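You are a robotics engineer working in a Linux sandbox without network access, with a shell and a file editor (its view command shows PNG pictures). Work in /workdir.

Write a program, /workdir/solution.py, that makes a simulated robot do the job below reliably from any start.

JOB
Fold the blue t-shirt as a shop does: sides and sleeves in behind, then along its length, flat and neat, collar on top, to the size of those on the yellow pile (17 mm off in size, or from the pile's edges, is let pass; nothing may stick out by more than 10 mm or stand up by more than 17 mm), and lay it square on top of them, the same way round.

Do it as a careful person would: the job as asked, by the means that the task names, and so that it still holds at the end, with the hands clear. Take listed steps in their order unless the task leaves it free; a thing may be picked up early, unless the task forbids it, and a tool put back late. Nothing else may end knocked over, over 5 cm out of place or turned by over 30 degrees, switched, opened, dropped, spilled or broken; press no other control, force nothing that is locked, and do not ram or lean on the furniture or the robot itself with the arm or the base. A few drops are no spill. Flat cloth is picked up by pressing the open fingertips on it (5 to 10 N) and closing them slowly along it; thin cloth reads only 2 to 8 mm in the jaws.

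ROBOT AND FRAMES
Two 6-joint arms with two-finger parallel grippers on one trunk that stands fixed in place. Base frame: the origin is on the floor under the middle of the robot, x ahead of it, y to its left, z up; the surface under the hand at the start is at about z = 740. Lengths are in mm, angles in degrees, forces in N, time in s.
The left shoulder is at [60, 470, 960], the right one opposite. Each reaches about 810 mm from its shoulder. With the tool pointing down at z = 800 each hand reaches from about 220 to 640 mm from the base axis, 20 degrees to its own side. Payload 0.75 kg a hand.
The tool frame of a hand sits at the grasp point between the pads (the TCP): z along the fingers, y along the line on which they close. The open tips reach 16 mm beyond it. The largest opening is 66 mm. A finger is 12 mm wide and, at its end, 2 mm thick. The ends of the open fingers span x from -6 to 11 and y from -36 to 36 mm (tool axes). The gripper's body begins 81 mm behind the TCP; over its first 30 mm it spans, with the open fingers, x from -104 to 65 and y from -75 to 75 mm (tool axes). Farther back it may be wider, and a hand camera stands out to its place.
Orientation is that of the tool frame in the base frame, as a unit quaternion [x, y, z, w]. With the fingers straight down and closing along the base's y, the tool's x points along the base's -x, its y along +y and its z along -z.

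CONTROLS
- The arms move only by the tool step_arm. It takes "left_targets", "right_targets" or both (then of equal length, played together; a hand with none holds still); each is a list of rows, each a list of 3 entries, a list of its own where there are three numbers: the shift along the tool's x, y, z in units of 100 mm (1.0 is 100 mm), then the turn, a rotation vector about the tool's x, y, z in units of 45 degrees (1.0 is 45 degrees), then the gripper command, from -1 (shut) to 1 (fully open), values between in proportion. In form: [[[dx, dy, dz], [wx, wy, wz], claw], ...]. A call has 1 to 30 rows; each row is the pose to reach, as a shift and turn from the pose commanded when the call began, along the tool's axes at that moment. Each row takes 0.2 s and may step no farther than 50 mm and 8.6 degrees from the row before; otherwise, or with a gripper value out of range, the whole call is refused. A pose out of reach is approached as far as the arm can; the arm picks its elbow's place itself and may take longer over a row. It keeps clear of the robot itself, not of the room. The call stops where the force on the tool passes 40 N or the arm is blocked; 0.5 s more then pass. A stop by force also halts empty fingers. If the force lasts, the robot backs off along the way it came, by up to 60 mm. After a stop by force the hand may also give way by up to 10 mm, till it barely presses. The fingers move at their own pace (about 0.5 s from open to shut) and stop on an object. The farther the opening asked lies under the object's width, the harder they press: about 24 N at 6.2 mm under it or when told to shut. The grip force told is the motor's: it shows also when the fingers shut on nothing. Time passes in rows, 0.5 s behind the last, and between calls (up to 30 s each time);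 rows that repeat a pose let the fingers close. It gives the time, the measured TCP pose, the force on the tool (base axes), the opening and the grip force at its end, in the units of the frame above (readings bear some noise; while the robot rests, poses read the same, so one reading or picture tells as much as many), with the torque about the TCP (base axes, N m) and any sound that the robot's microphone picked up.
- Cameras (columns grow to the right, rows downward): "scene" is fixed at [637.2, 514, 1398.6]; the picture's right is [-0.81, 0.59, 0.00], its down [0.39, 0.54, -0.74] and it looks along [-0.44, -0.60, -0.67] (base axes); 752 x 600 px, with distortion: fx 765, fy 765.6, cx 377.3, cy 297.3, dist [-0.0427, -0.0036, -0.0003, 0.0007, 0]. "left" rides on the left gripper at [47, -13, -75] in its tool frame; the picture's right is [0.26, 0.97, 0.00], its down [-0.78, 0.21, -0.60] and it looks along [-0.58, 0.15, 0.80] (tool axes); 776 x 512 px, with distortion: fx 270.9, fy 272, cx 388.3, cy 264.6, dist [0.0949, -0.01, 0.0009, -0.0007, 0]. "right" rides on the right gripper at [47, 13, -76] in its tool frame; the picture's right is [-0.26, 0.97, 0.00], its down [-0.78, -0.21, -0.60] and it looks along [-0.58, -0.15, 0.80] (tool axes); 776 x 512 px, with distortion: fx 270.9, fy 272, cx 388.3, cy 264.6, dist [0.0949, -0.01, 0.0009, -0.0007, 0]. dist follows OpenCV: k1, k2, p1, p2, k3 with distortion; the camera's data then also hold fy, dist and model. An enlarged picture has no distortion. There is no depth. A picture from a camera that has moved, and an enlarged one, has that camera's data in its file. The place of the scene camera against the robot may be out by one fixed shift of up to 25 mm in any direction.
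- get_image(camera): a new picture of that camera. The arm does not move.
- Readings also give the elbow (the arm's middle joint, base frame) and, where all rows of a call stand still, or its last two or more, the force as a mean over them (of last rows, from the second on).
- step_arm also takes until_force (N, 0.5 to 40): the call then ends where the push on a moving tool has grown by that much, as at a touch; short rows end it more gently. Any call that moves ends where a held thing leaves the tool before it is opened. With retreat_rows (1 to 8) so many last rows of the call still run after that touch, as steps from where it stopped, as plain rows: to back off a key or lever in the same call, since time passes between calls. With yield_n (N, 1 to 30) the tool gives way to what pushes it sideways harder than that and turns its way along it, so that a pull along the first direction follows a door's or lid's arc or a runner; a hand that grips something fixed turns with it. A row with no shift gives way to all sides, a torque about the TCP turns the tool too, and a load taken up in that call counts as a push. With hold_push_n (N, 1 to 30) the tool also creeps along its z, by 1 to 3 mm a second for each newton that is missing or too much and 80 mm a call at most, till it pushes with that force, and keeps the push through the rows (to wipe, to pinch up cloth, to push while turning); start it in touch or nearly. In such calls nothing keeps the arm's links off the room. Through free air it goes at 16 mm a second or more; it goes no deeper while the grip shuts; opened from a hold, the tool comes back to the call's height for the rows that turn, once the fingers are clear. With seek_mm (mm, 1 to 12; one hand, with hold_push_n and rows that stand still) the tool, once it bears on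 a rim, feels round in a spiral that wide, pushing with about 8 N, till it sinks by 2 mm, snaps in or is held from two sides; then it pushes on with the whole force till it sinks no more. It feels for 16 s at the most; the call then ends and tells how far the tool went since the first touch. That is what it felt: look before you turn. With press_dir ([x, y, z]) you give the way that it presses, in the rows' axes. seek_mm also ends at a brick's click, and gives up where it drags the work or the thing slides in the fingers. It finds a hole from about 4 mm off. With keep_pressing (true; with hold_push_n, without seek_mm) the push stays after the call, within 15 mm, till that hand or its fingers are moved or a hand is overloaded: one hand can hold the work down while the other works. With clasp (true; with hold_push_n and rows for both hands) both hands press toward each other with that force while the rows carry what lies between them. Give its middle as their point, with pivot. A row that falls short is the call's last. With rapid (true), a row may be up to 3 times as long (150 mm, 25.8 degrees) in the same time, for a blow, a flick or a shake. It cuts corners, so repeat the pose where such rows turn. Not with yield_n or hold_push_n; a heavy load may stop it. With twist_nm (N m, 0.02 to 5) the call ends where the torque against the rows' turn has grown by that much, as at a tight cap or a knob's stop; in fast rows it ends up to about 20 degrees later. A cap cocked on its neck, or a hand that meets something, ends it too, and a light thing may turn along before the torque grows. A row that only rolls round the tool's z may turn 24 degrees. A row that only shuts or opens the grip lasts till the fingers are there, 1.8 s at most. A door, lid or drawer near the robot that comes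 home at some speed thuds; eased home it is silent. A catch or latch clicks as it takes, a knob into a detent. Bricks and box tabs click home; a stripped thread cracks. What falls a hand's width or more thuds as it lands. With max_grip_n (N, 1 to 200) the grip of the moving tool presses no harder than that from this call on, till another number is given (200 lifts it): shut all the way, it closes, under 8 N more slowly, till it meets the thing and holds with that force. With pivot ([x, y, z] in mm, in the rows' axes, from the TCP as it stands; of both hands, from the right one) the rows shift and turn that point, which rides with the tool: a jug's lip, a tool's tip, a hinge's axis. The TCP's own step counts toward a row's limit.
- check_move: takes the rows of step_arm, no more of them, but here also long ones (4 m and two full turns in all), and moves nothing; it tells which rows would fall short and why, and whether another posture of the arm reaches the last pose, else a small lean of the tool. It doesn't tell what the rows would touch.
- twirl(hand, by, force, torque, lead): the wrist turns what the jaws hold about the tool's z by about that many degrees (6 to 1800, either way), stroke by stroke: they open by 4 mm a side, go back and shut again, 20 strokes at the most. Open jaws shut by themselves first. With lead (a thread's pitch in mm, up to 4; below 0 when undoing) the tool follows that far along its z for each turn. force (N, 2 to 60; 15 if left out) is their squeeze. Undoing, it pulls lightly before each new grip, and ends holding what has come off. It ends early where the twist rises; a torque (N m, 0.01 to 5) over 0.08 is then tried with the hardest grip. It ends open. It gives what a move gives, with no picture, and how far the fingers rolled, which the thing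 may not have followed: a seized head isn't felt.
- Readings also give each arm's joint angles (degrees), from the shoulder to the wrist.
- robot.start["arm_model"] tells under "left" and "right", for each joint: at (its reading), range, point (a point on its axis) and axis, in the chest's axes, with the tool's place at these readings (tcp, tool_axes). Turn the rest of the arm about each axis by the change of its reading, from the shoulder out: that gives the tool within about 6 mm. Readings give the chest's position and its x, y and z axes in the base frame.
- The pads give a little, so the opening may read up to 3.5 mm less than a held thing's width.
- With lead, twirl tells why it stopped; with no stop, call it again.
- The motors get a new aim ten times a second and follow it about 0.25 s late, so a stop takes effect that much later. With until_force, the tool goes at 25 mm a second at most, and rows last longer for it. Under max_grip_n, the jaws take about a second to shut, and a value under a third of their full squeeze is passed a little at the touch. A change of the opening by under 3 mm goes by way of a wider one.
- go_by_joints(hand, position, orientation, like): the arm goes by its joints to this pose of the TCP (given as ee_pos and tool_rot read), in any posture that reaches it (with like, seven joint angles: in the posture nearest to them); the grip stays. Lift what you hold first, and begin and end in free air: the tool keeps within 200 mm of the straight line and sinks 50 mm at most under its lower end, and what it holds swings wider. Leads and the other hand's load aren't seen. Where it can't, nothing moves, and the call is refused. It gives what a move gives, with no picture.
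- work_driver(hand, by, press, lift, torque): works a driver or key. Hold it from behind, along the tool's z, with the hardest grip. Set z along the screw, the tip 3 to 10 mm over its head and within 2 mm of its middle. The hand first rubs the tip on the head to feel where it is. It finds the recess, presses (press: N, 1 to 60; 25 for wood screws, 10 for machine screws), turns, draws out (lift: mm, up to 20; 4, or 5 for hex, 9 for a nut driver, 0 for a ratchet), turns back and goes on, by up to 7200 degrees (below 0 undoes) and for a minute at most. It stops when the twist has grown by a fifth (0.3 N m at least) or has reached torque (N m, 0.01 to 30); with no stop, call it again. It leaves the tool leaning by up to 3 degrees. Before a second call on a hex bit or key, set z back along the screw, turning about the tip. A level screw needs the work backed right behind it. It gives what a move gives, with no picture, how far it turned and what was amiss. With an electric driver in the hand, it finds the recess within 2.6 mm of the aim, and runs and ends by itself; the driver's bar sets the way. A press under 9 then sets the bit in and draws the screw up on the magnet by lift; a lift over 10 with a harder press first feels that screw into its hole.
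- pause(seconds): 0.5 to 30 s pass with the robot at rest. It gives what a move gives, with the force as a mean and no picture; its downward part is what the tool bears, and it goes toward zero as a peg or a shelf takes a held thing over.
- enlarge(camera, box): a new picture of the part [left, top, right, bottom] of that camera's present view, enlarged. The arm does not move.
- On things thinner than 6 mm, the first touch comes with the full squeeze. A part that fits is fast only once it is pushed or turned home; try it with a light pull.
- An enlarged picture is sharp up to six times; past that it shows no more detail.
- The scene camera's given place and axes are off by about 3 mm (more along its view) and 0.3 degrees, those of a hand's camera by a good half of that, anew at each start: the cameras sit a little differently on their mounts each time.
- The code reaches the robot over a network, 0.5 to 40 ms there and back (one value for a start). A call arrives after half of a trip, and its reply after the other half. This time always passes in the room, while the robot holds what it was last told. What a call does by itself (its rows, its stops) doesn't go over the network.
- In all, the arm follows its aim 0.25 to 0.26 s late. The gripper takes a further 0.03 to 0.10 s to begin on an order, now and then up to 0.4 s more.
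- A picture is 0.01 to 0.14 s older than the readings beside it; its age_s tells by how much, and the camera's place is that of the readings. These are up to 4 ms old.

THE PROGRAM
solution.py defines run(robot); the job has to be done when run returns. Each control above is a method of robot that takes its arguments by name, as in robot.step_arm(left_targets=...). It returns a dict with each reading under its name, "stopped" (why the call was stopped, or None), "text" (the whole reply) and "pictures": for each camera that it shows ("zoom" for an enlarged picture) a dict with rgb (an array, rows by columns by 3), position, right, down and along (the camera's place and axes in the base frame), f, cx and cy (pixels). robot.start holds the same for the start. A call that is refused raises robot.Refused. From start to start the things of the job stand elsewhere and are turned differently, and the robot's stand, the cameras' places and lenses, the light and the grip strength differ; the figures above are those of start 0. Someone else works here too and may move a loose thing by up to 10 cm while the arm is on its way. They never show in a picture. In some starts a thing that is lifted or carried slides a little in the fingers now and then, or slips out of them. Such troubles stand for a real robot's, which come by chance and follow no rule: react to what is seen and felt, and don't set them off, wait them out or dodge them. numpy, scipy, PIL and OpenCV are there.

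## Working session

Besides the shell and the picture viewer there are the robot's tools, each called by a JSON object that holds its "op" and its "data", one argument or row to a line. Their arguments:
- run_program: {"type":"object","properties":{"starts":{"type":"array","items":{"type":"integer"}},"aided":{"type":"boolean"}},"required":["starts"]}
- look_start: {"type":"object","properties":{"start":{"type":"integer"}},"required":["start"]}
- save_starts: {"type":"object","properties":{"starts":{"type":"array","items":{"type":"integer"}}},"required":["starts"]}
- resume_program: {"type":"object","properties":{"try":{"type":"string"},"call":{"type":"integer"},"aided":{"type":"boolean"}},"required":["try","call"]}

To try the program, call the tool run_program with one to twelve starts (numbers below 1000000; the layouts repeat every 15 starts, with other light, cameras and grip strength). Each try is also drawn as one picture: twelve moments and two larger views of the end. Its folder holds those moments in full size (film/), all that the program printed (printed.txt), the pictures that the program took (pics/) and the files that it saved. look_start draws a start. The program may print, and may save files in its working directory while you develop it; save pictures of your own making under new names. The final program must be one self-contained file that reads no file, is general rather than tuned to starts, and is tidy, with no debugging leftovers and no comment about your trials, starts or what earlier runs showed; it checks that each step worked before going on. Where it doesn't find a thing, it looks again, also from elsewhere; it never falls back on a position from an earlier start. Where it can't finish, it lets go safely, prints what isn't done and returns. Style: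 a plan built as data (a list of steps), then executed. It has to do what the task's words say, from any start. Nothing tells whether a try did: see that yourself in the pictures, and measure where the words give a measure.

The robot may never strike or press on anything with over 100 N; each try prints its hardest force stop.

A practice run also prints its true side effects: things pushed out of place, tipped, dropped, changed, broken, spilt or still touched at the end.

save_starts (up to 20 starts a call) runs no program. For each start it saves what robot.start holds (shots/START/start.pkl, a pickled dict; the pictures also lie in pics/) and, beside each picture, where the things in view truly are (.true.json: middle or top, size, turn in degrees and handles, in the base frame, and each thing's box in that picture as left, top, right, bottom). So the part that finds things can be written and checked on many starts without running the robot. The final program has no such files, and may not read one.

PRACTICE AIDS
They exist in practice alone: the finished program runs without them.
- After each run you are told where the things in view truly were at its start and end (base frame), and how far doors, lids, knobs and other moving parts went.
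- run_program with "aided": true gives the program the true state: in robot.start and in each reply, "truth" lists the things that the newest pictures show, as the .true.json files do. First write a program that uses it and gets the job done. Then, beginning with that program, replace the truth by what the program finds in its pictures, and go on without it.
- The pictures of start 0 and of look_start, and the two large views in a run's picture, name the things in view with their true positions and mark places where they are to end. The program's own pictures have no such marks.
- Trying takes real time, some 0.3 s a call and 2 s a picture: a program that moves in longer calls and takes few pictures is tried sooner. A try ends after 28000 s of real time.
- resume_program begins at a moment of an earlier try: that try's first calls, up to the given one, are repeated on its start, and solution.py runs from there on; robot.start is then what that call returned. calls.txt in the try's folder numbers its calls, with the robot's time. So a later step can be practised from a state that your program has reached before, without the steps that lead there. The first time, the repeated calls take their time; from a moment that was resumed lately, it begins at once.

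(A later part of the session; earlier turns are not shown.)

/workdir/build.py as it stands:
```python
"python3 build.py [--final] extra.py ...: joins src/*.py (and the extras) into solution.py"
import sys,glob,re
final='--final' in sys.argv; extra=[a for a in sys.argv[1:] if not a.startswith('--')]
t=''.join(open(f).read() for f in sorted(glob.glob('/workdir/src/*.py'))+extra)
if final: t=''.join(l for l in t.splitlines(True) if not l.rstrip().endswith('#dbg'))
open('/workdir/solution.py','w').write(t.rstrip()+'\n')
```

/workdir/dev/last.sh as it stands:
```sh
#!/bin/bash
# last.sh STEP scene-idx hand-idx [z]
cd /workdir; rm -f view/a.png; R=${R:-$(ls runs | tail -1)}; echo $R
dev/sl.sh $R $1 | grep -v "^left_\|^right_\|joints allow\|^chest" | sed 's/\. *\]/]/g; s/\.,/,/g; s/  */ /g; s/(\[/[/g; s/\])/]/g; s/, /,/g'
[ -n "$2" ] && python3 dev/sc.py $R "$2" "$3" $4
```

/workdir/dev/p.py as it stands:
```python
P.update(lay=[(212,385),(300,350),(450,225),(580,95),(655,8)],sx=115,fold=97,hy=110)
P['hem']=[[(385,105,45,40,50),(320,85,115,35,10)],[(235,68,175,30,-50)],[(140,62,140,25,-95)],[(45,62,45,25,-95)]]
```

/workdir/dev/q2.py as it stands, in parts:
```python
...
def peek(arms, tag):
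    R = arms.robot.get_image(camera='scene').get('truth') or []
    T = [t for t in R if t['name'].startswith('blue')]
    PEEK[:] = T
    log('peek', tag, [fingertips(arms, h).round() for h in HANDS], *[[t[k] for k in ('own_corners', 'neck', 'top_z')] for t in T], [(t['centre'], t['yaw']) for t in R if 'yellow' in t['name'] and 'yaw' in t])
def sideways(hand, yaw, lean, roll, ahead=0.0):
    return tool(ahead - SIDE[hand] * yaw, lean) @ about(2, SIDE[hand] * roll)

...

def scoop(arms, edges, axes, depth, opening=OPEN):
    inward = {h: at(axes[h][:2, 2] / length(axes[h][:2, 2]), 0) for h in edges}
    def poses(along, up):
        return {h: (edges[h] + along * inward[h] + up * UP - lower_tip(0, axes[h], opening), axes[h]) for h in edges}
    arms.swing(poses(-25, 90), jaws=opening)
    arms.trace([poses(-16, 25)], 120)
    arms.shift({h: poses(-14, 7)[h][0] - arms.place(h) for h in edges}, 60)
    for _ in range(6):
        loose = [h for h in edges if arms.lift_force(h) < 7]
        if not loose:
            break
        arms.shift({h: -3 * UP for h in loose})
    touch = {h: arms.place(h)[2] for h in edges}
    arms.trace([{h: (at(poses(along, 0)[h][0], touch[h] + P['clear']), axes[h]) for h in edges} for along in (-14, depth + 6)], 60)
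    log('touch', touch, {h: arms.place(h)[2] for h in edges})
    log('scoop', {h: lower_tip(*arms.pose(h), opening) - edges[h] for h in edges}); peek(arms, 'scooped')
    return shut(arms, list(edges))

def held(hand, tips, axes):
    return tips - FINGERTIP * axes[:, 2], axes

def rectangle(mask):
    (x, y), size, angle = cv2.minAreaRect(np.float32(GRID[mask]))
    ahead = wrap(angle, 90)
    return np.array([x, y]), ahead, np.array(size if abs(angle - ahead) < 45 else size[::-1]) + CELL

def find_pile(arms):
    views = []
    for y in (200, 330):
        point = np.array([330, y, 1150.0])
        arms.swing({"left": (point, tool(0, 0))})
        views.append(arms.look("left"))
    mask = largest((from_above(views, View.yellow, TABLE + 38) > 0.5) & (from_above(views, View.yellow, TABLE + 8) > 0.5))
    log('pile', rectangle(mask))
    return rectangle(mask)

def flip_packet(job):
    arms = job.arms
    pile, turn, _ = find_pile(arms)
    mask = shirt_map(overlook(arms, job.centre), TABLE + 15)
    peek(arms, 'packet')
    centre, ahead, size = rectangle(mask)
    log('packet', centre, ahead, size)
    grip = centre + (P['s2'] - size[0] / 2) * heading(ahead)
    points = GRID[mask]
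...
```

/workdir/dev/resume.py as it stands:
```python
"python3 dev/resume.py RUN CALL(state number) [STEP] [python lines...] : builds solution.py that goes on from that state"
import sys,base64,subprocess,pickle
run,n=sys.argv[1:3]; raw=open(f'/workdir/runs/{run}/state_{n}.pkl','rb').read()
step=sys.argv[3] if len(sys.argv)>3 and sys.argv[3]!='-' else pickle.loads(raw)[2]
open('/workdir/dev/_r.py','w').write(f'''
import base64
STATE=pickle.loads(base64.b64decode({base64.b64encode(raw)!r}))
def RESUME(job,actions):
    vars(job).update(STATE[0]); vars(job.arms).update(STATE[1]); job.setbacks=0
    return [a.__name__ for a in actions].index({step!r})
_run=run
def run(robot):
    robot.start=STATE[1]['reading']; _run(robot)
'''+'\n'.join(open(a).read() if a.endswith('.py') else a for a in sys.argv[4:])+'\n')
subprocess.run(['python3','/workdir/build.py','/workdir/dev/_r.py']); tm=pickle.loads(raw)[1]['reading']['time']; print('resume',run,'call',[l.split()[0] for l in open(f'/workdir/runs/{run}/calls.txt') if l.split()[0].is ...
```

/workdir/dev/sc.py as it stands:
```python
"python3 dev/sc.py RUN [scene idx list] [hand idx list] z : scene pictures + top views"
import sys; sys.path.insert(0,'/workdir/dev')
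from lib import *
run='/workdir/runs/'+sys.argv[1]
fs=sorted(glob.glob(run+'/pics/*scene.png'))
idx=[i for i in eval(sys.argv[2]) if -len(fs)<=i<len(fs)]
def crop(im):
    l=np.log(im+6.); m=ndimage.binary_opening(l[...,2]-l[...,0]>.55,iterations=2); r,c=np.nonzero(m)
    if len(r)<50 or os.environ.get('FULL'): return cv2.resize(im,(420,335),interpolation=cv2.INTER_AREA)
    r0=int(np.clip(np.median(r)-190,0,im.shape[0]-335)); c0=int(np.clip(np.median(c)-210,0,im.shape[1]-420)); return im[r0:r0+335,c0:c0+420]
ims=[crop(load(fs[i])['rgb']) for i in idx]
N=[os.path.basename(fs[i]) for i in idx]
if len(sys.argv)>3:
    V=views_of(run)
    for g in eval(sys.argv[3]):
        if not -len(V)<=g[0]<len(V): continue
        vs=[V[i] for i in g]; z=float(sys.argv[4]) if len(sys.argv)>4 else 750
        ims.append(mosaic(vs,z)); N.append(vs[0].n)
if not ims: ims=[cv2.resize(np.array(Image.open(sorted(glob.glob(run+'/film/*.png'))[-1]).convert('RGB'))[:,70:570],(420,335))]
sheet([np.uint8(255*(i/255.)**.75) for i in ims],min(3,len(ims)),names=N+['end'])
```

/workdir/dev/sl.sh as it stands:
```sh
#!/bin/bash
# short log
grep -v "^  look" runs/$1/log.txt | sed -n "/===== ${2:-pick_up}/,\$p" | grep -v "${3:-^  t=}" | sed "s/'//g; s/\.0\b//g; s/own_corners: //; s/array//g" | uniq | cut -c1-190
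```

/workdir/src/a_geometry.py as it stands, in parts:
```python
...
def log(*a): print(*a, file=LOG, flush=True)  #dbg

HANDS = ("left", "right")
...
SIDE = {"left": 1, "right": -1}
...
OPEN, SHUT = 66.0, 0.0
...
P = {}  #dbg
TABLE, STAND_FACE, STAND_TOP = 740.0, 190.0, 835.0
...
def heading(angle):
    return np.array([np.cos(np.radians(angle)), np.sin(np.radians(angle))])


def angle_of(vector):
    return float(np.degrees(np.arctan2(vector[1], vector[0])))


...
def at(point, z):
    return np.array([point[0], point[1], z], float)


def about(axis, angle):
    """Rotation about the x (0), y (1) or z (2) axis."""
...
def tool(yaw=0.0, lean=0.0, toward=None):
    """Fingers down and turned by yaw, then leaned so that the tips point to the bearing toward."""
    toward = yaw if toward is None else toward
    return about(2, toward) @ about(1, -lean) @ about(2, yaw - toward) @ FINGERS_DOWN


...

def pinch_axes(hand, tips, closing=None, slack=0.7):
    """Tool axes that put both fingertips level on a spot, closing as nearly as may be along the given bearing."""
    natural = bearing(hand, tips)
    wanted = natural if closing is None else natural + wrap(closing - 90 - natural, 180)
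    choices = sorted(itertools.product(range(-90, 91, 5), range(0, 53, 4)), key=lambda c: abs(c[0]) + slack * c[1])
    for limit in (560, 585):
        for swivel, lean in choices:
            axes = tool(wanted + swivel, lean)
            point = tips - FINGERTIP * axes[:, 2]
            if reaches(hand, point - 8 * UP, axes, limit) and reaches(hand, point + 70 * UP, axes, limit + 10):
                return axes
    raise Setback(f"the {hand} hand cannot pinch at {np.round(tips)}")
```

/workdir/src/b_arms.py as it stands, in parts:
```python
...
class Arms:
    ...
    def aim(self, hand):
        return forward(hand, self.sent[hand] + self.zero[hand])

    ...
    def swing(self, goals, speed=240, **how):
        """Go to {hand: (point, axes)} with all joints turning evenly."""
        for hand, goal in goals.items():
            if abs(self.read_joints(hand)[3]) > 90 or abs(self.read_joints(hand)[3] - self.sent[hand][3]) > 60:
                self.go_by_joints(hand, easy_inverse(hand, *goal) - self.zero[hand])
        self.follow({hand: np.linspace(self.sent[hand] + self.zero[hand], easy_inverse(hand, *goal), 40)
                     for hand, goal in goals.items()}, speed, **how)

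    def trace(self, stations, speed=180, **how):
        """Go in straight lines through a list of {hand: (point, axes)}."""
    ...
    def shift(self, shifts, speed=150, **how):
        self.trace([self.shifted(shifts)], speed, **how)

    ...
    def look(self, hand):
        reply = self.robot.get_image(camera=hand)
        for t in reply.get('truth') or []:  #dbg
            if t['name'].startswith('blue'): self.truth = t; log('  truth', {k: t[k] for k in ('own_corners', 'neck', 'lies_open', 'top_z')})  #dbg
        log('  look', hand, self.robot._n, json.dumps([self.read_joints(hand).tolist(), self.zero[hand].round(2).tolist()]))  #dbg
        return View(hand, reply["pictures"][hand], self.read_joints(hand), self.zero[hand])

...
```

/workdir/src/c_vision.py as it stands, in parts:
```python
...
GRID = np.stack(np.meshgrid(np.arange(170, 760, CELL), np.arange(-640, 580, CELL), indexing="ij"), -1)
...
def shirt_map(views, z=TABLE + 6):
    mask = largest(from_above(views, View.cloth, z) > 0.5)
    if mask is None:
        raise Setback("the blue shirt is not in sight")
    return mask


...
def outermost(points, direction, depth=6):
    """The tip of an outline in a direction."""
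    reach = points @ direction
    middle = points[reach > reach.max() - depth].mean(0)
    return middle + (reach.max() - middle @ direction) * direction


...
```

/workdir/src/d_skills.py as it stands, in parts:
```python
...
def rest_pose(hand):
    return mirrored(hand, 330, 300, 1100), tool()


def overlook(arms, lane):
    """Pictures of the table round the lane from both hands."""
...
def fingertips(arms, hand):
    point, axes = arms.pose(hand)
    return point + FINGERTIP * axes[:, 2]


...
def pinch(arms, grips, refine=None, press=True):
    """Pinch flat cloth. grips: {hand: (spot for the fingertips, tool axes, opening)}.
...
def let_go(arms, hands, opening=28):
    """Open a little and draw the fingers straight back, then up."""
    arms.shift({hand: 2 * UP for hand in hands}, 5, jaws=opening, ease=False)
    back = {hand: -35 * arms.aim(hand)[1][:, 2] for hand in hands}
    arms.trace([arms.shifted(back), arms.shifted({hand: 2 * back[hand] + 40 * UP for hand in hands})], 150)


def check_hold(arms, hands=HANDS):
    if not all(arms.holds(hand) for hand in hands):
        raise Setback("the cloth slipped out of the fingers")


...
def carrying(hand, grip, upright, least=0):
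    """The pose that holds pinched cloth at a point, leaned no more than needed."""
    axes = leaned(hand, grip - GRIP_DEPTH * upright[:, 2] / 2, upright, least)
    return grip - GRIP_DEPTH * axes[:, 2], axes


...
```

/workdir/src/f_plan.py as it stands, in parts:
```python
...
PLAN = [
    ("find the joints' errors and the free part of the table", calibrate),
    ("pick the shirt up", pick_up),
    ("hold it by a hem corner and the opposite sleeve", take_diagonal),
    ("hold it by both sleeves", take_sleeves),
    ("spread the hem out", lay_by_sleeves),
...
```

```bash
cd /workdir; R=$(ls runs | tail -1); grep -v "look \|truth\|^left_\|^right_\|chest\|allow" runs/$R/log.txt | sed -n '/^packet/,$p' | cut -c1-200; python3 dev/sc.py $R "[1,2,3,4,6,7]"
```

```text
packet [340.7 -26. ] 4.085616588592529 [234.  200.8]
edges {'left': array([304.1,  64.1, 740. ]), 'right': array([ 315.6, -114.3,  740. ])}
  t=341.4 r=14 #13 l [304.  85. 867.] err [-1.9 -0.7 -3.3] rot 1 w 64.4 F [0.0, -0.5, 1.9] q [-50.  16. 133.  38. -29.  56.]
  t=341.4 r=14 #13 r [ 319. -135.  867.] err [-0.7 -1.  -2. ] rot 0 w 64.3 F [-0.4, 1.8, 2.8] q [ 37.  14. 135. -65. -38. -45.]
  t=342.9 r=14 #14 l [307.  77. 802.] err [-1.4  5.7 -5.3] rot 2 w 64.4 F [-2.0, 3.7, 2.3] q [-51.  29. 130.  28. -38.  67.]
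  t=342.9 r=14 #14 r [ 321. -126.  802.] err [-3.  -6.3 -4. ] rot 1 w 64.3 F [-2.3, -2.4, 3.1] q [ 38.  28. 133. -52. -44. -61.]
  t=343.9 r=15 #15 l [309.  69. 790.] err [-0.8  7.4 -7.1] rot 2 w 64.4 F [-0.4, 2.7, 3.1] q [-51.  32. 128.  27. -39.  68.]
  t=343.9 r=15 #15 r [ 324. -118.  788.] err [-2.4 -6.7 -4.8] rot 1 w 64.3 F [-2.1, -2.1, 3.1] q [ 39.  32. 131. -50. -45. -62.]
  t=344.6 r=17 #16 l [309.  69. 787.] err [-0.9  5.7 -7. ] rot 2 w 64.4 F [-1.3, 2.1, 2.9] q [-51.  33. 128.  26. -39.  68.]
  t=344.6 r=17 #16 r [ 324. -118.  785.] err [-1.3 -5.7 -5.2] rot 1 w 64.3 F [-2.0, -1.6, 2.4] q [ 39.  32. 131. -50. -45. -63.]
  t=345.3 r=18 #17 l [309.  69. 784.] err [-1.4  6.  -6.6] rot 2 w 64.4 F [-0.9, 1.8, 3.4] q [-51.  34. 128.  26. -40.  68.]
  t=345.3 r=18 #17 r [ 324. -118.  782.] err [-2.  -5.3 -3. ] rot 1 w 63.9 F [-4.3, -6.9, 9.8] q [ 39.  33. 131. -50. -45. -63.]
  t=346.0 r=20 #18 l [309.  69. 781.] err [-1.4  6.1 -4.8] rot 1 w 64.3 F [-2.4, 7.4, 9.4] q [-51.  34. 128.  26. -40.  69.]
  t=347.5 r=23 #19 l [321.  37. 783.] err [-9.  32.6 -5.8] rot 2 w 64.4 F [2.4, -2.2, -2.0] q [-53.  36. 121.  26. -35.  66.]
  t=347.5 r=23 #19 r [329. -85. 787.] err [ -6.3 -31.7  -7.1] rot 1 w 63.9 F [1.3, 4.6, -1.5] q [ 43.  34. 125. -48. -41. -59.]
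STOP time: 347.5
stops so far: 1, the hardest at 40 N
stopped in row 5 (left hand): the force on the tool passed its limit at 40 N (the readings are from after the stop); the commanded pose is now the measured one
SETBACK a move was cut short
```

View /workdir/view/a.png

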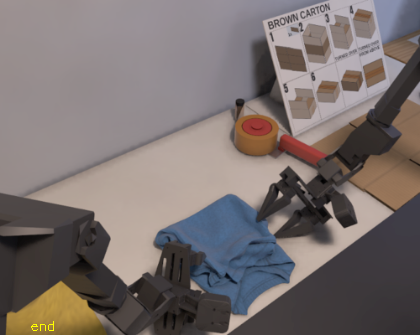

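```bash
cd /workdir; sed -i 's/clear=7/clear=10.5/' dev/q2.py; python3 dev/resume.py 051_start7 19 flip_packet dev/p.py dev/q1.py dev/q2.py
```

```text
resume 051_start7 call ['188'] flip_packet
```

{"op": "resume_program", "data": {
  "try": "051_start7",
  "call": 188,
  "aided": true
}}

```text
start 7: the program crashed; ended at 389 s after 38 calls; force stops 0; side effects: none; picture: runs/055_start7/film.png
truly, at the start (base frame, mm): blue t-shirt middle [423.0, 50.0, 768.0], its own corners (two of the hem, then the upper outer ends) [[493.0, 16.0, 742.0], [396.0, 16.0, 741.0], [459.0, 129.0, 741.0], [460.0, 83.0, 777.0]], the middle of its top edge [447.0, 87.0, 769.0], 22% lying open; folded yellow t-shirt middle [399.0, 338.0, 771.0], turned -90.0 degrees; folded yellow t-shirt middle [409.0, 341.0, 750.0], turned -93.0 degrees; red tape gun middle [539.0, -306.0, 769.0], turned 10.0 degrees
truly, at the end (base frame, mm): blue t-shirt middle [387.0, 330.0, 798.0], its own corners (two of the hem, then the upper outer ends) [[494.0, 288.0, 816.0], [455.0, 408.0, 814.0], [422.0, 372.0, 791.0], [373.0, 324.0, 786.0]], the middle of its top edge [452.0, 306.0, 828.0], 24% lying open; brown carton left wall middle [345.0, -455.0, 749.0], turned to 2.0 degrees (shut 90.0, open 0.0); folded yellow t-shirt middle [399.0, 338.0, 771.0], turned -90.0 degrees; brown carton left bottom flap middle [255.0, -455.0, 749.0], turned to 0.0 degrees (shut 90.0, open 0.0); brown carton left top flap middle [435.0, -455.0, 749.0], turned to 0.0 degrees (shut 90.0, open 0.0); red tape gun middle [539.0, -306.0, 769.0], turned 10.0 degrees; brown carton middle [345.0, -490.0, 742.0], turned -90.0 degrees; brown carton front bottom flap middle [251.0, -490.0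, 742.0], turned to 0.0 degrees (shut 90.0, open 0.0); brown carton front top flap middle [439.0, -490.0, 742.0], turned to 0.0 degrees (shut 90.0, open 0.0)
truly, parts that move: brown carton left bottom flap turns from 90 (shut) to 0 (open) degrees: 0 at the start, 0 to 0 on the way, 0 at the end; brown carton left wall turns from 90 (shut) to 0 (open) degrees: 2 at the start, 2 to 2 on the way, 2 at the end; brown carton left top flap turns from 90 (shut) to 0 (open) degrees: 0 at the start, 0 to 0 on the way, 0 at the end; brown carton front bottom flap turns from 90 (shut) to 0 (open) degrees: 0 at the start, 0 to 0 on the way, 0 at the end; brown carton front top flap turns from 90 (shut) to 0 (open) degrees: 0 at the start, 0 to 0 on the way, 0 at the end; light switch rocker turns from -7 (shut) to 7 (open) degrees: 7 at the start, 7 to 7 on the way, 7 at the end
Traceback (most recent call last):
  File "solution.py", line 920, in run
    robot.start=STATE[1]['reading']; _run(robot)
                                     ~~~~^^^^^^^
  File "solution.py", line 901, in run
    again = action(job)
  File "solution.py", line 1031, in flip_packet
    find_pile(arms); peek(arms, 'flipped')
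    ~~~~~~~~~^^^^^^
  File "solution.py", line 997, in find_pile
    log('pile', rectangle(mask))
                ~~~~~~~~~^^^^^^
  File "solution.py", line 986, in rectangle
    (x, y), size, angle = cv2.minAreaRect(np.float32(GRID[mask]))
                          ~~~~~~~~~~~~~~~^^^^^^^^^^^^^^^^^^^^^^^^
cv2.error: OpenCV(4.12.0) /io/opencv/modules/imgproc/src/convhull.cpp:143: error: (-215:Assertion failed) total >= 0 && (depth == CV_32F || depth == CV_32S) in function 'convexHull'
```

```bash
cd /workdir; R=$(ls runs | tail -1); grep -v "look \|truth\|^left_\|^right_\|chest\|allow" runs/$R/log.txt | sed -n '/#18/,$p' | cut -c1-200; python3 dev/sc.py $R "[1,2,3,4,6,7]"
```

```text
  t=346.3 r=20 #18 l [309.  69. 782.] err [-1.4  6.3 -5.6] rot 1 w 64.4 F [-1.4, 6.1, 7.4] q [-51.  34. 128.  28. -40.  68.]
  t=348.2 r=26 #19 l [320.  37. 787.] err [-0.9  6.7 -7.1] rot 1 w 64.4 F [-2.0, 3.5, 2.9] q [-53.  35. 121.  29. -35.  65.]
  t=348.2 r=26 #19 r [327. -85. 790.] err [-1.5 -5.1 -6.6] rot 1 w 64.3 F [-2.4, -3.8, 2.3] q [ 43.  33. 126. -47. -41. -60.]
touch {'left': np.float64(776.5528241305748), 'right': np.float64(779.5038351960724)} {'left': np.float64(779.9745588869933), 'right': np.float64(783.3999370824357)}
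scoop {'left': array([  6.7, -17.4,   2.7]), 'right': array([ 3.5, 19.8,  6.1])}
peek scooped [array([323.,  31., 771.]), array([328., -77., 774.])] [[[284.0, -65.0, 755.0], [293.0, 49.0, 771.0], [320.0, 25.0, 755.0], [341.0, -50.0, 769.0]], [238.0, -13.0, 742.0], 806.0] [([399.0,
  t=356.1 r=55 #21 l [320.  37. 787.] err [-1.   4.9 -7.1] rot 1 w 8.2 F [-1.9, 0.8, 1.4] q [-53.  35. 121.  29. -35.  65.]
  t=356.1 r=55 #21 r [327. -85. 790.] err [-1.3 -4.2 -7.6] rot 1 w 7.0 F [-1.5, -2.2, 0.7] q [ 43.  33. 126. -47. -41. -60.]
widths [8.2, 7.0]
  t=360.4 r=74 #22 l [386.  44. 965.] err [ -8.5   0.1 -22.9] rot 3 w 7.8 F [-0.3, -1.6, -3.8] q [-45.  14. 104. -55.  25.  70.]
  t=360.4 r=74 #22 r [392. -97. 959.] err [ -6.6  -0.5 -19.5] rot 3 w 6.5 F [0.3, 1.6, -3.1] q [ 32.  17. 121. -64. -51.  38.]
peek lifted [array([380.,  33., 932.]), array([389., -82., 935.])] [[[380.0, -47.0, 972.0], [382.0, 30.0, 967.0], [384.0, 17.0, 925.0], [405.0, -17.0, 876.0]], [304.0, -25.0, 920.0], 984.0] [([399.0, 
  t=364.3 r=91 #24 l [264. 336. 978.] err [-2.3 -2.9 -2.4] rot 1 w 7.8 F [2.7, -2.4, 0.2] q [  1. -30. 146. -50.  64. 101.]
  t=364.3 r=91 #24 r [258. 197. 971.] err [ -2.2  -3.5 -13.7] rot 2 w 6.5 F [-1.9, -5.3, 0.9] q [ 76.  39.  78.  34. -16. -31.]
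peek over [array([264., 322., 965.]), array([262., 208., 953.])] [[[254.0, 243.0, 987.0], [264.0, 317.0, 997.0], [265.0, 306.0, 954.0], [280.0, 274.0, 900.0]], [181.0, 270.0, 947.0], 1006.0] [([399.0,
  t=368.1 r=110 #26 l [404. 333. 828.] err [-8.9 -1.7 -3.9] rot 1 w 7.7 F [-4.1, -2.5, 1.6] q [  0.  19. 130. -72.  46.  50.]
  t=368.1 r=110 #26 r [399. 195. 824.] err [-13.3   0.8 -15.4] rot 2 w 6.1 F [-6.0, -2.6, 4.2] q [63. 64. 49. 16.  6. 67.]
peek laid [array([398., 320., 813.]), array([391., 208., 801.])] [[[422.0, 231.0, 823.0], [426.0, 333.0, 833.0], [397.0, 303.0, 802.0], [340.0, 272.0, 786.0]], [386.0, 241.0, 848.0], 870.0] [([399.0, 
  t=374.4 r=135 #28 r [399. 195. 826.] err [ -4.3  -3.1 -18.9] rot 2 w 50.2 F [1.9, 2.0, 0.2] q [63. 64. 49. 16.  7. 67.]
  t=376.2 r=142 #29 r [373. 140. 900.] err [ -0.3  -4.  -28.3] rot 2 w 50.2 F [5.6, 4.5, -3.9] q [63. 43. 76.  2.  1. 81.]
peek right off [array([400., 322., 813.]), array([379., 148., 863.])] [[[443.0, 207.0, 782.0], [429.0, 335.0, 832.0], [401.0, 306.0, 799.0], [342.0, 272.0, 786.0]], [411.0, 229.0, 826.0], 849.0] [([39
  t=378.7 r=153 #31 l [424. 403. 828.] err [-7.6 -3.4 -3.5] rot 1 w 7.7 F [-4.2, -2.5, 1.5] q [ 12.  22. 124. -61.  54.  50.]
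peek dragged [array([419., 389., 813.]), array([377., 148., 864.])] [[[494.0, 287.0, 816.0], [447.0, 402.0, 832.0], [421.0, 372.0, 800.0], [373.0, 324.0, 786.0]], [451.0, 304.0, 831.0], 851.0] [([399.
  t=380.4 r=161 #33 l [424. 403. 830.] err [-7.  -2.6 -5.6] rot 1 w 49.6 F [-3.5, -1.3, 0.6] q [ 12.  21. 123. -61.  54.  50.]
  t=382.1 r=166 #34 l [412. 451. 920.] err [ -5.4  -4.6 -10.6] rot 2 w 49.6 F [-0.3, -0.1, -3.2] q [ 20.   9. 120. -49.  68.  38.]
  t=385.2 r=167 #35 r [ 330. -300. 1100.] err [ 2.1  3.5 -8.4] rot 1 w 50.2 F [3.8, 2.8, 2.6] q [32. -7. 91.  0. 97. 32.]
  t=387.9 r=168 #36 l [ 330.  200. 1150.] err [  4.8  -1.5 -14. ] rot 3 w 49.6 F [0.1, -0.7, -2.7] q [-45.   8.  63.   0. 110. -45.]
  t=389.5 r=170 #38 l [ 330.  330. 1150.] err [ 1.5 -4.5 -5.4] rot 2 w 49.6 F [2.9, -2.7, 2.9] q [-27.  -8.  82.   0. 106. -27.]
```

View /workdir/view/a.png

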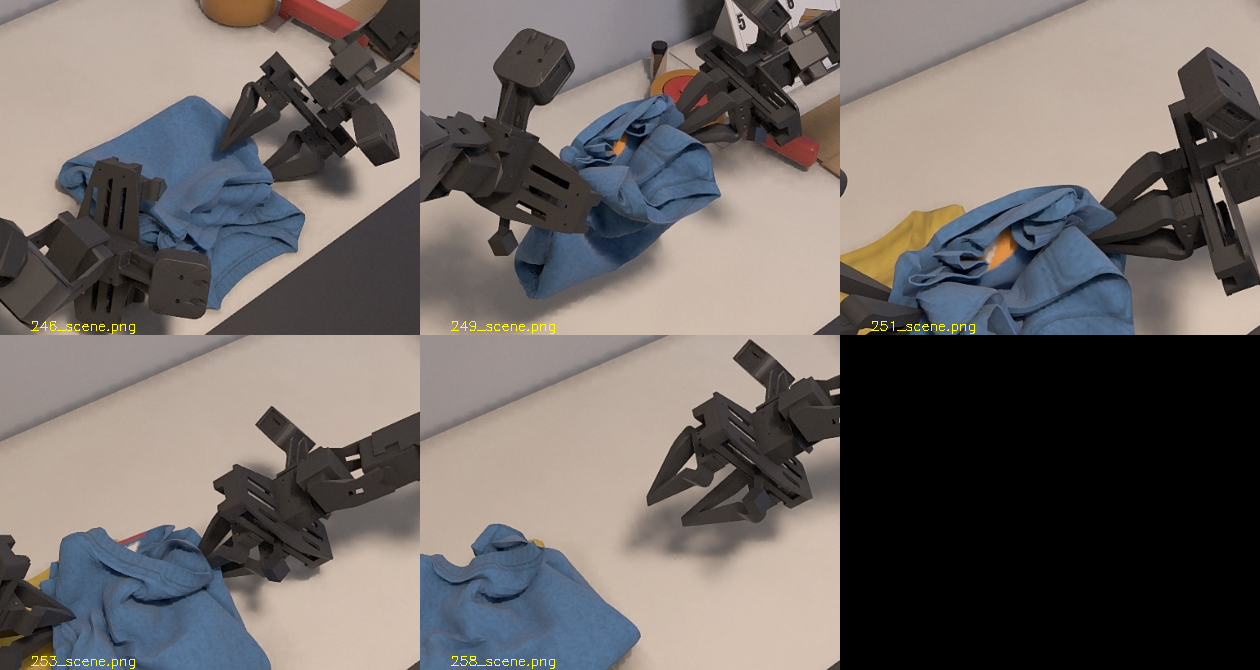

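```bash
cd /workdir; cat > dev/q1.py <<'E'
def fold_flaps(job):
    arms = job.arms
    for hand in HANDS:
        points = GRID[shirt_map(overlook(arms, job.centre))]
        top = points[:, 0].min()
        line = np.mean(np.percentile(points[points[:, 0] < top + 70, 1], [2, 98]))
        points = points[points[:, 0] > points[:, 0].max() - 90]
        tip = outermost(points, heading(55 * SIDE[hand]))
        outward = angle_of(tip - points[np.linalg.norm(points - tip, axis=1) < 50].mean(0))
        spot = at(tip - 10 * heading(outward), TABLE)
        log('hem', top, line, spot, outward)
        pinch(arms, {hand: (spot, pinch_axes(hand, spot, outward), 44)})
        check_hold(arms, [hand])
        axes = arms.aim(hand)[1]
        st = []
        for aside, h, part in ((138, 28, 0), (105, 50, .4), (65, 42, .8), (P['end'], 20, 1)):
            p, a = carrying(hand, np.array([spot[0], line + SIDE[hand] * aside, TABLE + 18 + h]), axes)
            st.append({hand: (p, a @ about(2, SIDE[hand] * 80 * part))})
        arms.trace(st, 100); peek(arms, hand)
        let_go(arms, [hand])
PLAN[-2:] = [('x', fold_flaps)]
P['end']=22
E
python3 - <<'E'
s=open('/workdir/dev/q2.py').read()
s=s[:s.index("def flip_packet")].replace("def scoop(arms, edges, axes, depth, opening=OPEN):","def scoop(arms, edges, axes, depth, opening=OPEN):")
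s+='''def side_edges(points, middle, ahead):
    row = points[np.abs((points - middle) @ heading(ahead)) < 8]
    ends = {h: outermost(row, heading(ahead + 90 * SIDE[h]), 3) for h in HANDS}
    return {h: at(e - (e - middle) @ heading(ahead) * heading(ahead), TABLE) for h, e in ends.items()}

def fold_length(job):
    arms = job.arms
    points = GRID[shirt_map(overlook(arms, job.centre), TABLE + 8)]
    peek(arms, 'strip')
    top, hem = points[:, 0].min(), points[:, 0].max()
    start = top + P['s1']
    edges = side_edges(points, np.array([start, 0]), 0)
    line, half = (edges['left'][1] + edges['right'][1]) / 2, (edges['left'][1] - edges['right'][1]) / 2
    log('strip', top, hem, line, edges)
    scoop(arms, edges, {h: sideways(h, 80, 55, 58) for h in HANDS}, P['d1'], 50)
    log('widths', [arms.reading[h + '_width'] for h in HANDS], [fingertips(arms, h) for h in HANDS])
    check_hold(arms)
    def station(x, z, roll, lean=55):
        return {h: held(h, np.array([x, line + SIDE[h] * (half - P['in1']), TABLE + z]), sideways(h, 80 - (x - start) / 35, lean, roll)) for h in HANDS}
    arms.trace([station(start, 60, 50), station(start, 170, 20, 65)], 100); peek(arms, 'lifted')
    end = hem - P['drag'] + 31 - P['s1']
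    arms.trace([station(end - 165, 175, -10, 70), station(end - 80, 125, -50, 62)], 100); peek(arms, 'mid')
    arms.trace([station(end - 20, 72, -78), station(end, 55, -85)], 100); peek(arms, 'laid')
    let_go(arms, HANDS, 36)

def transfer(job):
    arms = job.arms
    pile, turn, _ = find_pile(arms)
    mask = shirt_map(overlook(arms, job.centre), TABLE + 20)
    peek(arms, 'packet')
    centre, ahead, size = rectangle(mask)
    log('packet', centre, ahead, size)
    if P.get('stop'): return
    grip = centre + (size[0] / 2 - P['s2']) * heading(ahead)
    edges = side_edges(GRID[mask], grip, ahead)
    log('edges', edges)
    scoop(arms, edges, {h: sideways(h, 72, 56, -80, ahead) for h in HANDS}, P['d2'])
    log('widths', [arms.reading[h + '_width'] for h in HANDS])
    check_hold(arms)
    side = {h: (edges[h][:2] - grip) @ heading(ahead + 90) - SIDE[h] * P['in2'] for h in HANDS}
    def station(middle, z, way, roll, yaw=(72, 72), lean=(56, 56)):
        return {h: held(h, at(middle + side[h] * heading(way + 90), TABLE + z), sideways(h, y, l, roll, way)) for h, y, l in zip(HANDS, yaw, lean)}
    arms.trace([station(grip - (5, 0), 65, ahead, -75), station(grip - (45, 0), 140, ahead, -60, lean=(52, 68)), station(grip - (120, 0), 235, ahead, -45, lean=(50, 76))], 100)
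    peek(arms, 'lifted')
    goal = pile + (size[0] / 2 - P['s2']) * heading(turn)
    shy = np.array(P['shy'], float)
    def over(back, z, roll):
        return station(goal + shy - back * heading(turn), 42 + z, turn, roll, (72, 68), (45, 58 + z / 10))
    arms.trace([over(160, 205, -45)], 120); peek(arms, 'over')
    arms.trace([over(145, 150, -50), over(80, 95, -65), over(25, 55, -80), over(0, 42, -85)], 80); peek(arms, 'laid')
    let_go(arms, ['right'], 50); peek(arms, 'right off')
    arms.shift({'left': at(-shy, 0)}, 50); peek(arms, 'dragged')
    let_go(arms, ['left'], 50)
    arms.swing({'right': rest_pose('right')})
    for y in (200, 330):
        arms.swing({"left": (np.array([330, y, 1150.0]), tool(0, 0))}, jaws=OPEN); arms.look('left')
    peek(arms, 'done')
PLAN += [('y', fold_length), ('z', transfer)]
P.update(clear=10.5, s1=48, d1=10, in1=12, drag=67, s2=55, d2=12, in2=24, shy=(-45,-70), stop=1)
'''
s=s.replace('arms.swing({"left": (point, tool(0, 0))})','arms.swing({"left": (point, tool(0, 0))}, jaws=OPEN)')
open('/workdir/dev/q2.py','w').write(s)
E
python3 dev/resume.py 040_start7 36 fold_flaps dev/p.py dev/q1.py dev/q2.py
```

```text
resume 040_start7 call ['138'] fold_flaps
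```

{"op": "resume_program", "data": {
  "try": "040_start7",
  "call": 138,
  "aided": true
}}

```text
start 7: the program ran to its end; ended at 341 s after 70 calls; force stops 0; side effects: none; picture: runs/056_start7/film.png
truly, at the start (base frame, mm): blue t-shirt middle [423.0, 50.0, 768.0], its own corners (two of the hem, then the upper outer ends) [[493.0, 16.0, 742.0], [396.0, 16.0, 741.0], [459.0, 129.0, 741.0], [460.0, 83.0, 777.0]], the middle of its top edge [447.0, 87.0, 769.0], 22% lying open; folded yellow t-shirt middle [399.0, 338.0, 771.0], turned -90.0 degrees; folded yellow t-shirt middle [409.0, 341.0, 750.0], turned -93.0 degrees; red tape gun middle [539.0, -306.0, 769.0], turned 10.0 degrees
truly, at the end (base frame, mm): blue t-shirt middle [480.0, -11.0, 759.0], its own corners (two of the hem, then the upper outer ends) [[542.0, -18.0, 763.0], [546.0, 25.0, 771.0], [438.0, 55.0, 761.0], [435.0, -72.0, 751.0]], the middle of its top edge [563.0, 8.0, 761.0], 25% lying open
truly, parts that move: brown carton left wall turns from 90 (shut) to 0 (open) degrees: 2 at the start, 2 to 2 on the way, 2 at the end; brown carton left bottom flap turns from 90 (shut) to 0 (open) degrees: 0 at the start, 0 to 0 on the way, 0 at the end; brown carton left top flap turns from 90 (shut) to 0 (open) degrees: 0 at the start, 0 to 0 on the way, 0 at the end; brown carton front bottom flap turns from 90 (shut) to 0 (open) degrees: 0 at the start, 0 to 0 on the way, 0 at the end; brown carton front top flap turns from 90 (shut) to 0 (open) degrees: 0 at the start, 0 to 0 on the way, 0 at the end; brown carton back top flap turns from 90 (shut) to 0 (open) degrees: 0 at the start, 0 to 0 on the way, 0 at the end; brown carton back wall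 turns from 90 (shut) to 0 (open) degrees: 178 at the start, 178 to 178 on the way, 178 at the end; brown carton back bottom flap turns from 90 (shut) to 0 (open) degrees: 0 at the start, 0 to 0 on the way, 0 at the end
```

```bash
cd /workdir; dev/last.sh fold_flaps "[2,3,4,5,6,7]" "[[8,9,10,11],[14,15,16,17]]" 755 | grep -v truth
```

```text
056_start7
===== fold_flaps call 1 t 244.2
hem 220 -27 [626.3 103.3 740] 46.98307510930136
pinch miss {left: [-0.6,0.2,3.7]}
peek left [[628,-2,767],[ 296,-200,1157]] [[[622,-183,742],[623,-4,772],[341,37,759],[343,-43,770]],[252,6,742],780] [[399,338,771],-90),[409,341,750],
hem 234 -12 [ 625.8 -170.1 740] -63.94130773043756
pinch miss {right: [1.9,1.3,6.5]}
peek right [[ 296,133,1153],[625,-40,761]] [[[628,-39,758],[610,23,778],[341,36,758],[355,-47,770]],[252,4,742],780] [[399,338,771],-90),[409,341,750],
===== fold_length call 34 t 293
peek strip [[ 298,133,1154],[ 297,-199,1156]] [[[609,-30,778],[609,20,778],[341,36,758],[354,-47,770]],[252,4,742],781] []
strip 236 656 -12 {left: [284,70,740],right: [284,-94,740]}
touch {left: np.float64(770.3499122294202),right: np.float64(773.572666569587)} {left: np.float64(775.2784807154417),right: np.float64(778.8685260620516)}
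scoop {left: [ 0.9,-10.1,7.4],right: [ 1.3,9.6,11]}
peek scooped [[301,49,766],[302,-74,769]] [[[609,-30,778],[609,20,778],[341,36,758],[355,-47,770]],[252,4,742],781] [[399,338,771],-90),[409,341,750],
widths [3.4,2.4] [[301.2,48.9,764.5],[301.8,-72.2,769.3]]
peek lifted [[279,59,898],[282,-83,900]] [[[526,-16,772],[528,23,779],[330,35,826],[333,-37,816]],[224,8,884],925] [[399,338,771],-90),[409,341,750],-
peek mid [[485,58,855],[486,-84,854]] [[[525,-17,772],[528,24,779],[411,53,760],[423,-69,752]],[494,11,836],871] [[399,338,771],-90),[409,341,750],-93
peek laid [[563,58,782],[564,-83,783]] [[[543,-17,762],[549,25,771],[441,54,762],[436,-72,751]],[564,8,760],794] [[399,338,771],-90),[409,341,750],-93
===== transfer call 58 t 327.7
pile ([394,332],0,[214,178])
peek packet [[ 296,135,1150],[ 295,-200,1158]] [[[542,-18,763],[546,25,771],[438,55,761],[435,-72,751]],[563,8,761],793] []
packet [484. -22.1] -5.617584228515625 [205.2 210.1]
===== end call 71
```

View /workdir/view/a.png

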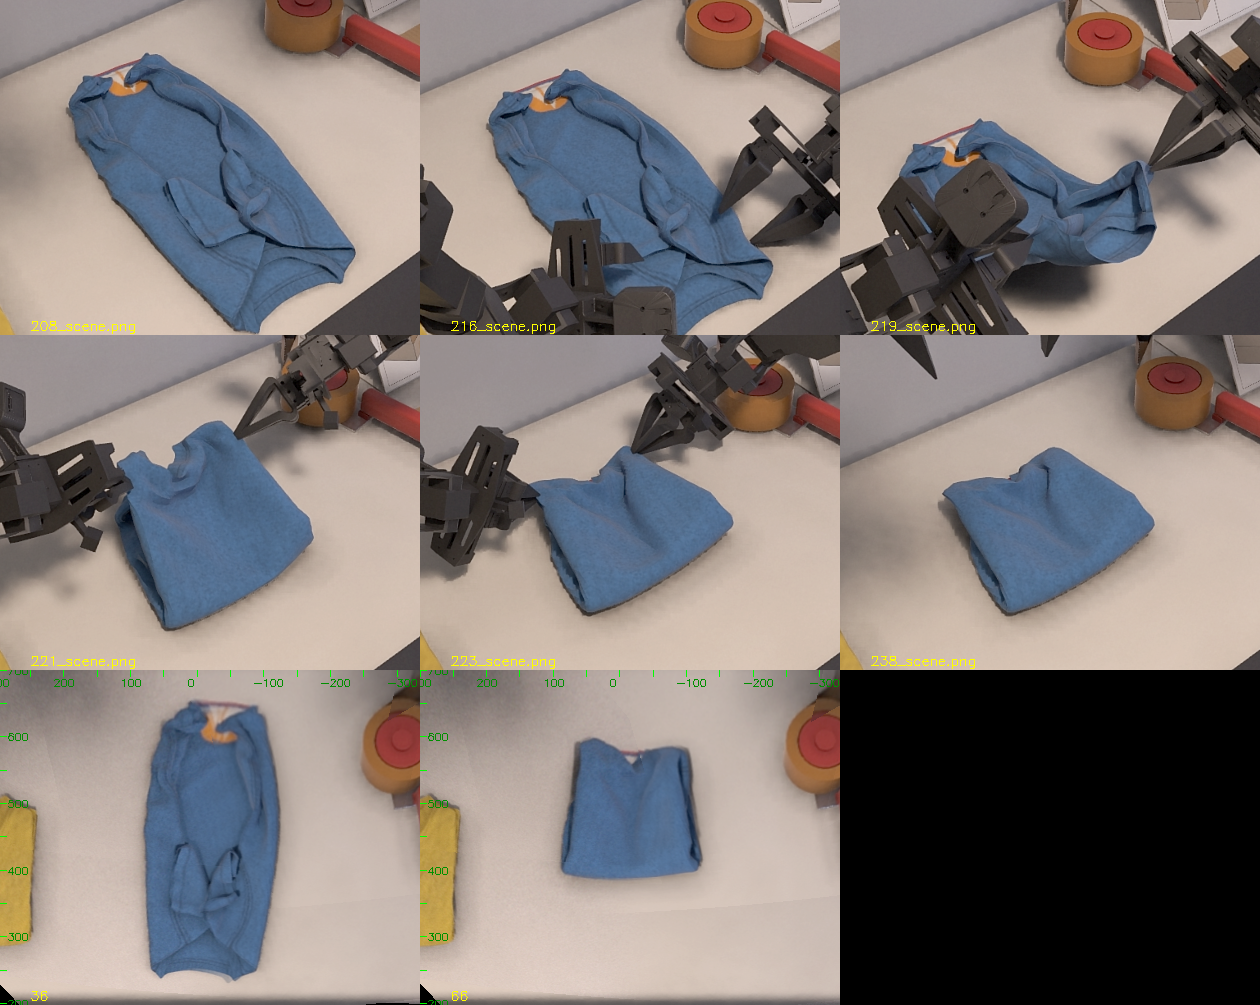

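```bash
cd /workdir; ls runs/040_start7/*.pkl; grep "=====" runs/040_start7/log.txt; python3 - <<'E'
s=open('src/a_geometry.py').read()
s=s.replace("def pinch_axes(hand, tips, closing=None, slack=0.7):","def pinch_axes(hand, tips, closing=None, slack=0.7, least=0):").replace("range(0, 53, 4))","range(least, 53, 4))")
open('src/a_geometry.py','w').write(s)
open('dev/q1.py','w').write('''
def turn_in(job, hand, along, end):
    arms = job.arms
    points = GRID[shirt_map(overlook(arms, job.centre))]
    top = points[:, 0].min()
    line = np.mean(np.percentile(points[points[:, 0] < top + 14, 1], [2, 98]))
    tip = outermost(points[np.abs(points[:, 0] - top - along) < 8], heading(90 * SIDE[hand]), 4)
    spot = at(tip - 8 * heading(90 * SIDE[hand]), TABLE)
    start = abs(spot[1] - line)
    end = end(start)
    log('side', hand, top, line, tip, start, end)
    pinch(arms, {hand: (spot, pinch_axes(hand, spot, 90 * SIDE[hand], least=40), 44)})
    check_hold(arms, [hand])
    axes = arms.aim(hand)[1]
    st = []
    for a, b, part in ((0.85, 0.3, 0), (0.3, 0.62, .35), (-0.3, 0.52, .7), (-0.8, 0.2, .95), (-1, 0.08, 1)):
        reach = (start - end) / 2
        p, ax = carrying(hand, np.array([spot[0], line + SIDE[hand] * (end + reach * (1 + a)), TABLE + 30 + reach * b]), axes)
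        st.append({hand: (p, ax @ about(2, SIDE[hand] * 80 * part))})
    arms.trace(st, 110); peek(arms, hand)
    let_go(arms, [hand])
def fold_left_sleeve(job): turn_in(job, 'left', P['sx'], lambda e: 2 * P['fold'] - e)
def fold_right_sleeve(job): turn_in(job, 'right', P['sx'], lambda e: 2 * P['fold'] - e)
def fold_left_flap(job): turn_in(job, 'left', P['fx'], lambda e: P['end'])
def fold_right_flap(job): turn_in(job, 'right', P['fx'], lambda e: P['end'])
PLAN[-4:] = [('x', f) for f in (fold_left_sleeve, fold_right_sleeve, fold_left_flap, fold_right_flap)]
P.update(sx=150, fold=100, fx=345, end=22)
''')
s=open('dev/q2.py').read()
s=s.replace("s1=48, d1=10, in1=12, drag=67","s1=36, d1=10, in1=7, drag=62").replace("station(end - 20, 72, -78), station(end, 55, -85)","station(end - 20, 72, -62), station(end, 55, -70)").replace("125, -50, 62","125, -40, 62")
open('dev/q2.py','w').write(s)
E
```

```text
runs/040_start7/state_1.pkl
runs/040_start7/state_21.pkl
runs/040_start7/state_36.pkl
runs/040_start7/state_6.pkl
===== lay_by_hem call 1 t 182.7
===== fold_left_sleeve call 6 t 201.9
===== fold_right_sleeve call 21 t 220.4
===== fold_hem call 36 t 244.2
```

```bash
cd /workdir; python3 dev/resume.py 040_start7 6 - dev/p.py dev/q1.py dev/q2.py
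```

```text
resume 040_start7 call ['108'] fold_left_sleeve
```

{"op": "resume_program", "data": {
  "try": "040_start7",
  "call": 108,
  "aided": true
}}

```text
start 7: the program ran to its end; ended at 284 s after 57 calls; force stops 0; side effects: boat tee is still touched; picture: runs/057_start7/film.png
truly, at the start (base frame, mm): blue t-shirt middle [423.0, 50.0, 768.0], its own corners (two of the hem, then the upper outer ends) [[493.0, 16.0, 742.0], [396.0, 16.0, 741.0], [459.0, 129.0, 741.0], [460.0, 83.0, 777.0]], the middle of its top edge [447.0, 87.0, 769.0], 22% lying open; folded yellow t-shirt middle [399.0, 338.0, 771.0], turned -90.0 degrees; folded yellow t-shirt middle [409.0, 341.0, 750.0], turned -93.0 degrees; red tape gun middle [539.0, -306.0, 769.0], turned 10.0 degrees
truly, at the end (base frame, mm): blue t-shirt middle [438.0, -10.0, 749.0], its own corners (two of the hem, then the upper outer ends) [[623.0, -154.0, 742.0], [632.0, 20.0, 754.0], [340.0, 38.0, 760.0], [357.0, -63.0, 755.0]], the middle of its top edge [244.0, -12.0, 742.0], 52% lying open; red tape gun middle [539.0, -306.0, 769.0], turned 10.0 degrees; brown carton left top flap middle [435.0, -455.0, 749.0], turned to 0.0 degrees (shut 90.0, open 0.0); brown carton front top flap middle [439.0, -490.0, 742.0], turned to 0.0 degrees (shut 90.0, open 0.0); brown carton left wall middle [345.0, -455.0, 749.0], turned to 2.0 degrees (shut 90.0, open 0.0); brown carton middle [345.0, -490.0, 742.0], turned -90.0 degrees
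truly, parts that move: brown carton left wall turns from 90 (shut) to 0 (open) degrees: 2 at the start, 2 to 2 on the way, 2 at the end; brown carton left bottom flap turns from 90 (shut) to 0 (open) degrees: 0 at the start, 0 to 0 on the way, 0 at the end; brown carton left top flap turns from 90 (shut) to 0 (open) degrees: 0 at the start, 0 to 0 on the way, 0 at the end; brown carton front bottom flap turns from 90 (shut) to 0 (open) degrees: 0 at the start, 0 to 0 on the way, 0 at the end; brown carton front top flap turns from 90 (shut) to 0 (open) degrees: 0 at the start, 0 to 0 on the way, 0 at the end; brown carton back top flap turns from 90 (shut) to 0 (open) degrees: 0 at the start, 0 to 0 on the way, 0 at the end; brown carton back wall turns from 90 (shut) to 0 (open) degrees: 178 at the start, 178 to 178 on the way, 178 at the end; brown carton back bottom flap turns from 90 (shut) to 0 (open) degrees: 0 at the start, 0 to 0 on the way, 0 at the end
x: the cloth slipped out of the fingers
```

```bash
cd /workdir; dev/last.sh fold_left_sleeve "[0,2,4,7,9]" "[[0,1,2,3],[8,9,10,11],[16,17,18,19],[22,23,24,25]]" 755 | grep -v truth
```

```text
057_start7
===== fold_left_sleeve call 1 t 201.9
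side left 230 -10 [380. 176] 178 22
pinch miss {left: [ 2.1,-0.3,6.5]}
peek left [[385,21,763],[ 293,-200,1156]] [[[657,-171,742],[645,122,750],[367,70,752],[342,-195,741]],[244,4,742],794] [[399,338,771],-90),[409,341,750
===== fold_right_sleeve call 16 t 222.7
side right 230 -1.5999999999999943 [ 382. -216] 206.4 -6.400000000000006
pinch miss {right: [3.4,1.8,9.9]}
peek right [[ 293,136,1152],[385,-4,766]] [[[607,-157,746],[644,123,751],[340,36,761],[380,-58,774]],[244,-13,742],798] [[399,338,771],-90),[409,341,7
===== fold_left_flap call 31 t 242.7
side left 228 -13.920000000000002 [577.7 110] 115.92 22
pinch miss {left: [1.1,3.5,5.1]}
peek left [[580,13,759],[ 294,-200,1154]] [[[616,-151,743],[634,13,757],[340,38,760],[358,-62,758]],[244,-12,742],781] [[399,338,771],-90),[409,341,750
===== fold_right_flap call 47 t 265.4
side right 228 -12.759999999999998 [ 579.3 -130] 109.24000000000001 22
pinch miss {right: [1.9,0. ,9]}
SETBACK the cloth slipped out of the fingers
```

View /workdir/view/a.png

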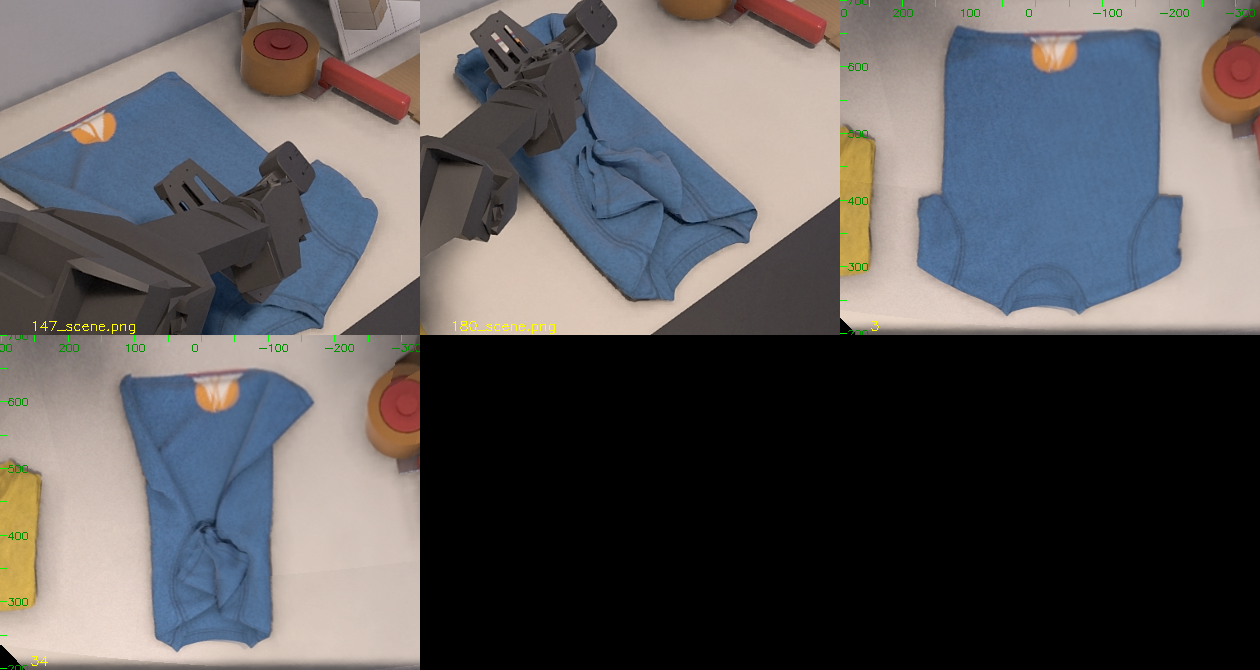

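```bash
cd /workdir; grep -m1 truth runs/057_start7/log.txt; python3 - <<'E'
s=open('dev/q1.py').read()
s=s[:s.index("def fold_left_flap")]+'''
def fold_corner(job, hand):
    arms = job.arms
    points = GRID[shirt_map(overlook(arms, job.centre))]
    top = points[:, 0].min()
    line = np.mean(np.percentile(points[np.abs(points[:, 0] - top - 150) < 50, 1], [1, 99]))
    points = points[points[:, 0] > points[:, 0].max() - 90]
    tip = outermost(points, heading(65 * SIDE[hand]))
    outward = angle_of(tip - points[np.linalg.norm(points - tip, axis=1) < 50].mean(0))
    spot = at(tip - 10 * heading(outward), TABLE)
    log('hem', top, line, spot, outward)
    pinch(arms, {hand: (spot, pinch_axes(hand, spot, outward), 44)})
    check_hold(arms, [hand])
    axes = arms.aim(hand)[1]
    st = []
    for aside, h, part in ((138, 28, 0), (108, 50, .4), (72, 42, .8), (P['end'], 20, 1)):
        p, a = carrying(hand, np.array([top + 400, line + SIDE[hand] * aside, TABLE + 18 + h]), axes)
        st.append({hand: (p, a @ about(2, SIDE[hand] * 80 * part))})
    arms.trace(st, 100); peek(arms, hand)
    let_go(arms, [hand])
def fold_left_flap(job): fold_corner(job, 'left')
def fold_right_flap(job): fold_corner(job, 'right')
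PLAN[-4:] = [('x', f) for f in (fold_left_sleeve, fold_right_sleeve, fold_left_flap, fold_right_flap)]
P.update(sx=150, fold=100, end=36)
'''
open('dev/q1.py','w').write(s)
E
python3 dev/resume.py 057_start7 31 - dev/p.py dev/q1.py dev/q2.py
```

```text
  truth {'own_corners': [[659.0, -175.0, 742.0], [663.0, 125.0, 751.0], [334.0, 142.0, 741.0], [342.0, -195.0, 741.0]], 'neck': [242.0, -4.0, 742.0], 'lies_open': 0.93, 'top_z': 765.0}
resume 057_start7 call ['138'] fold_left_flap
```

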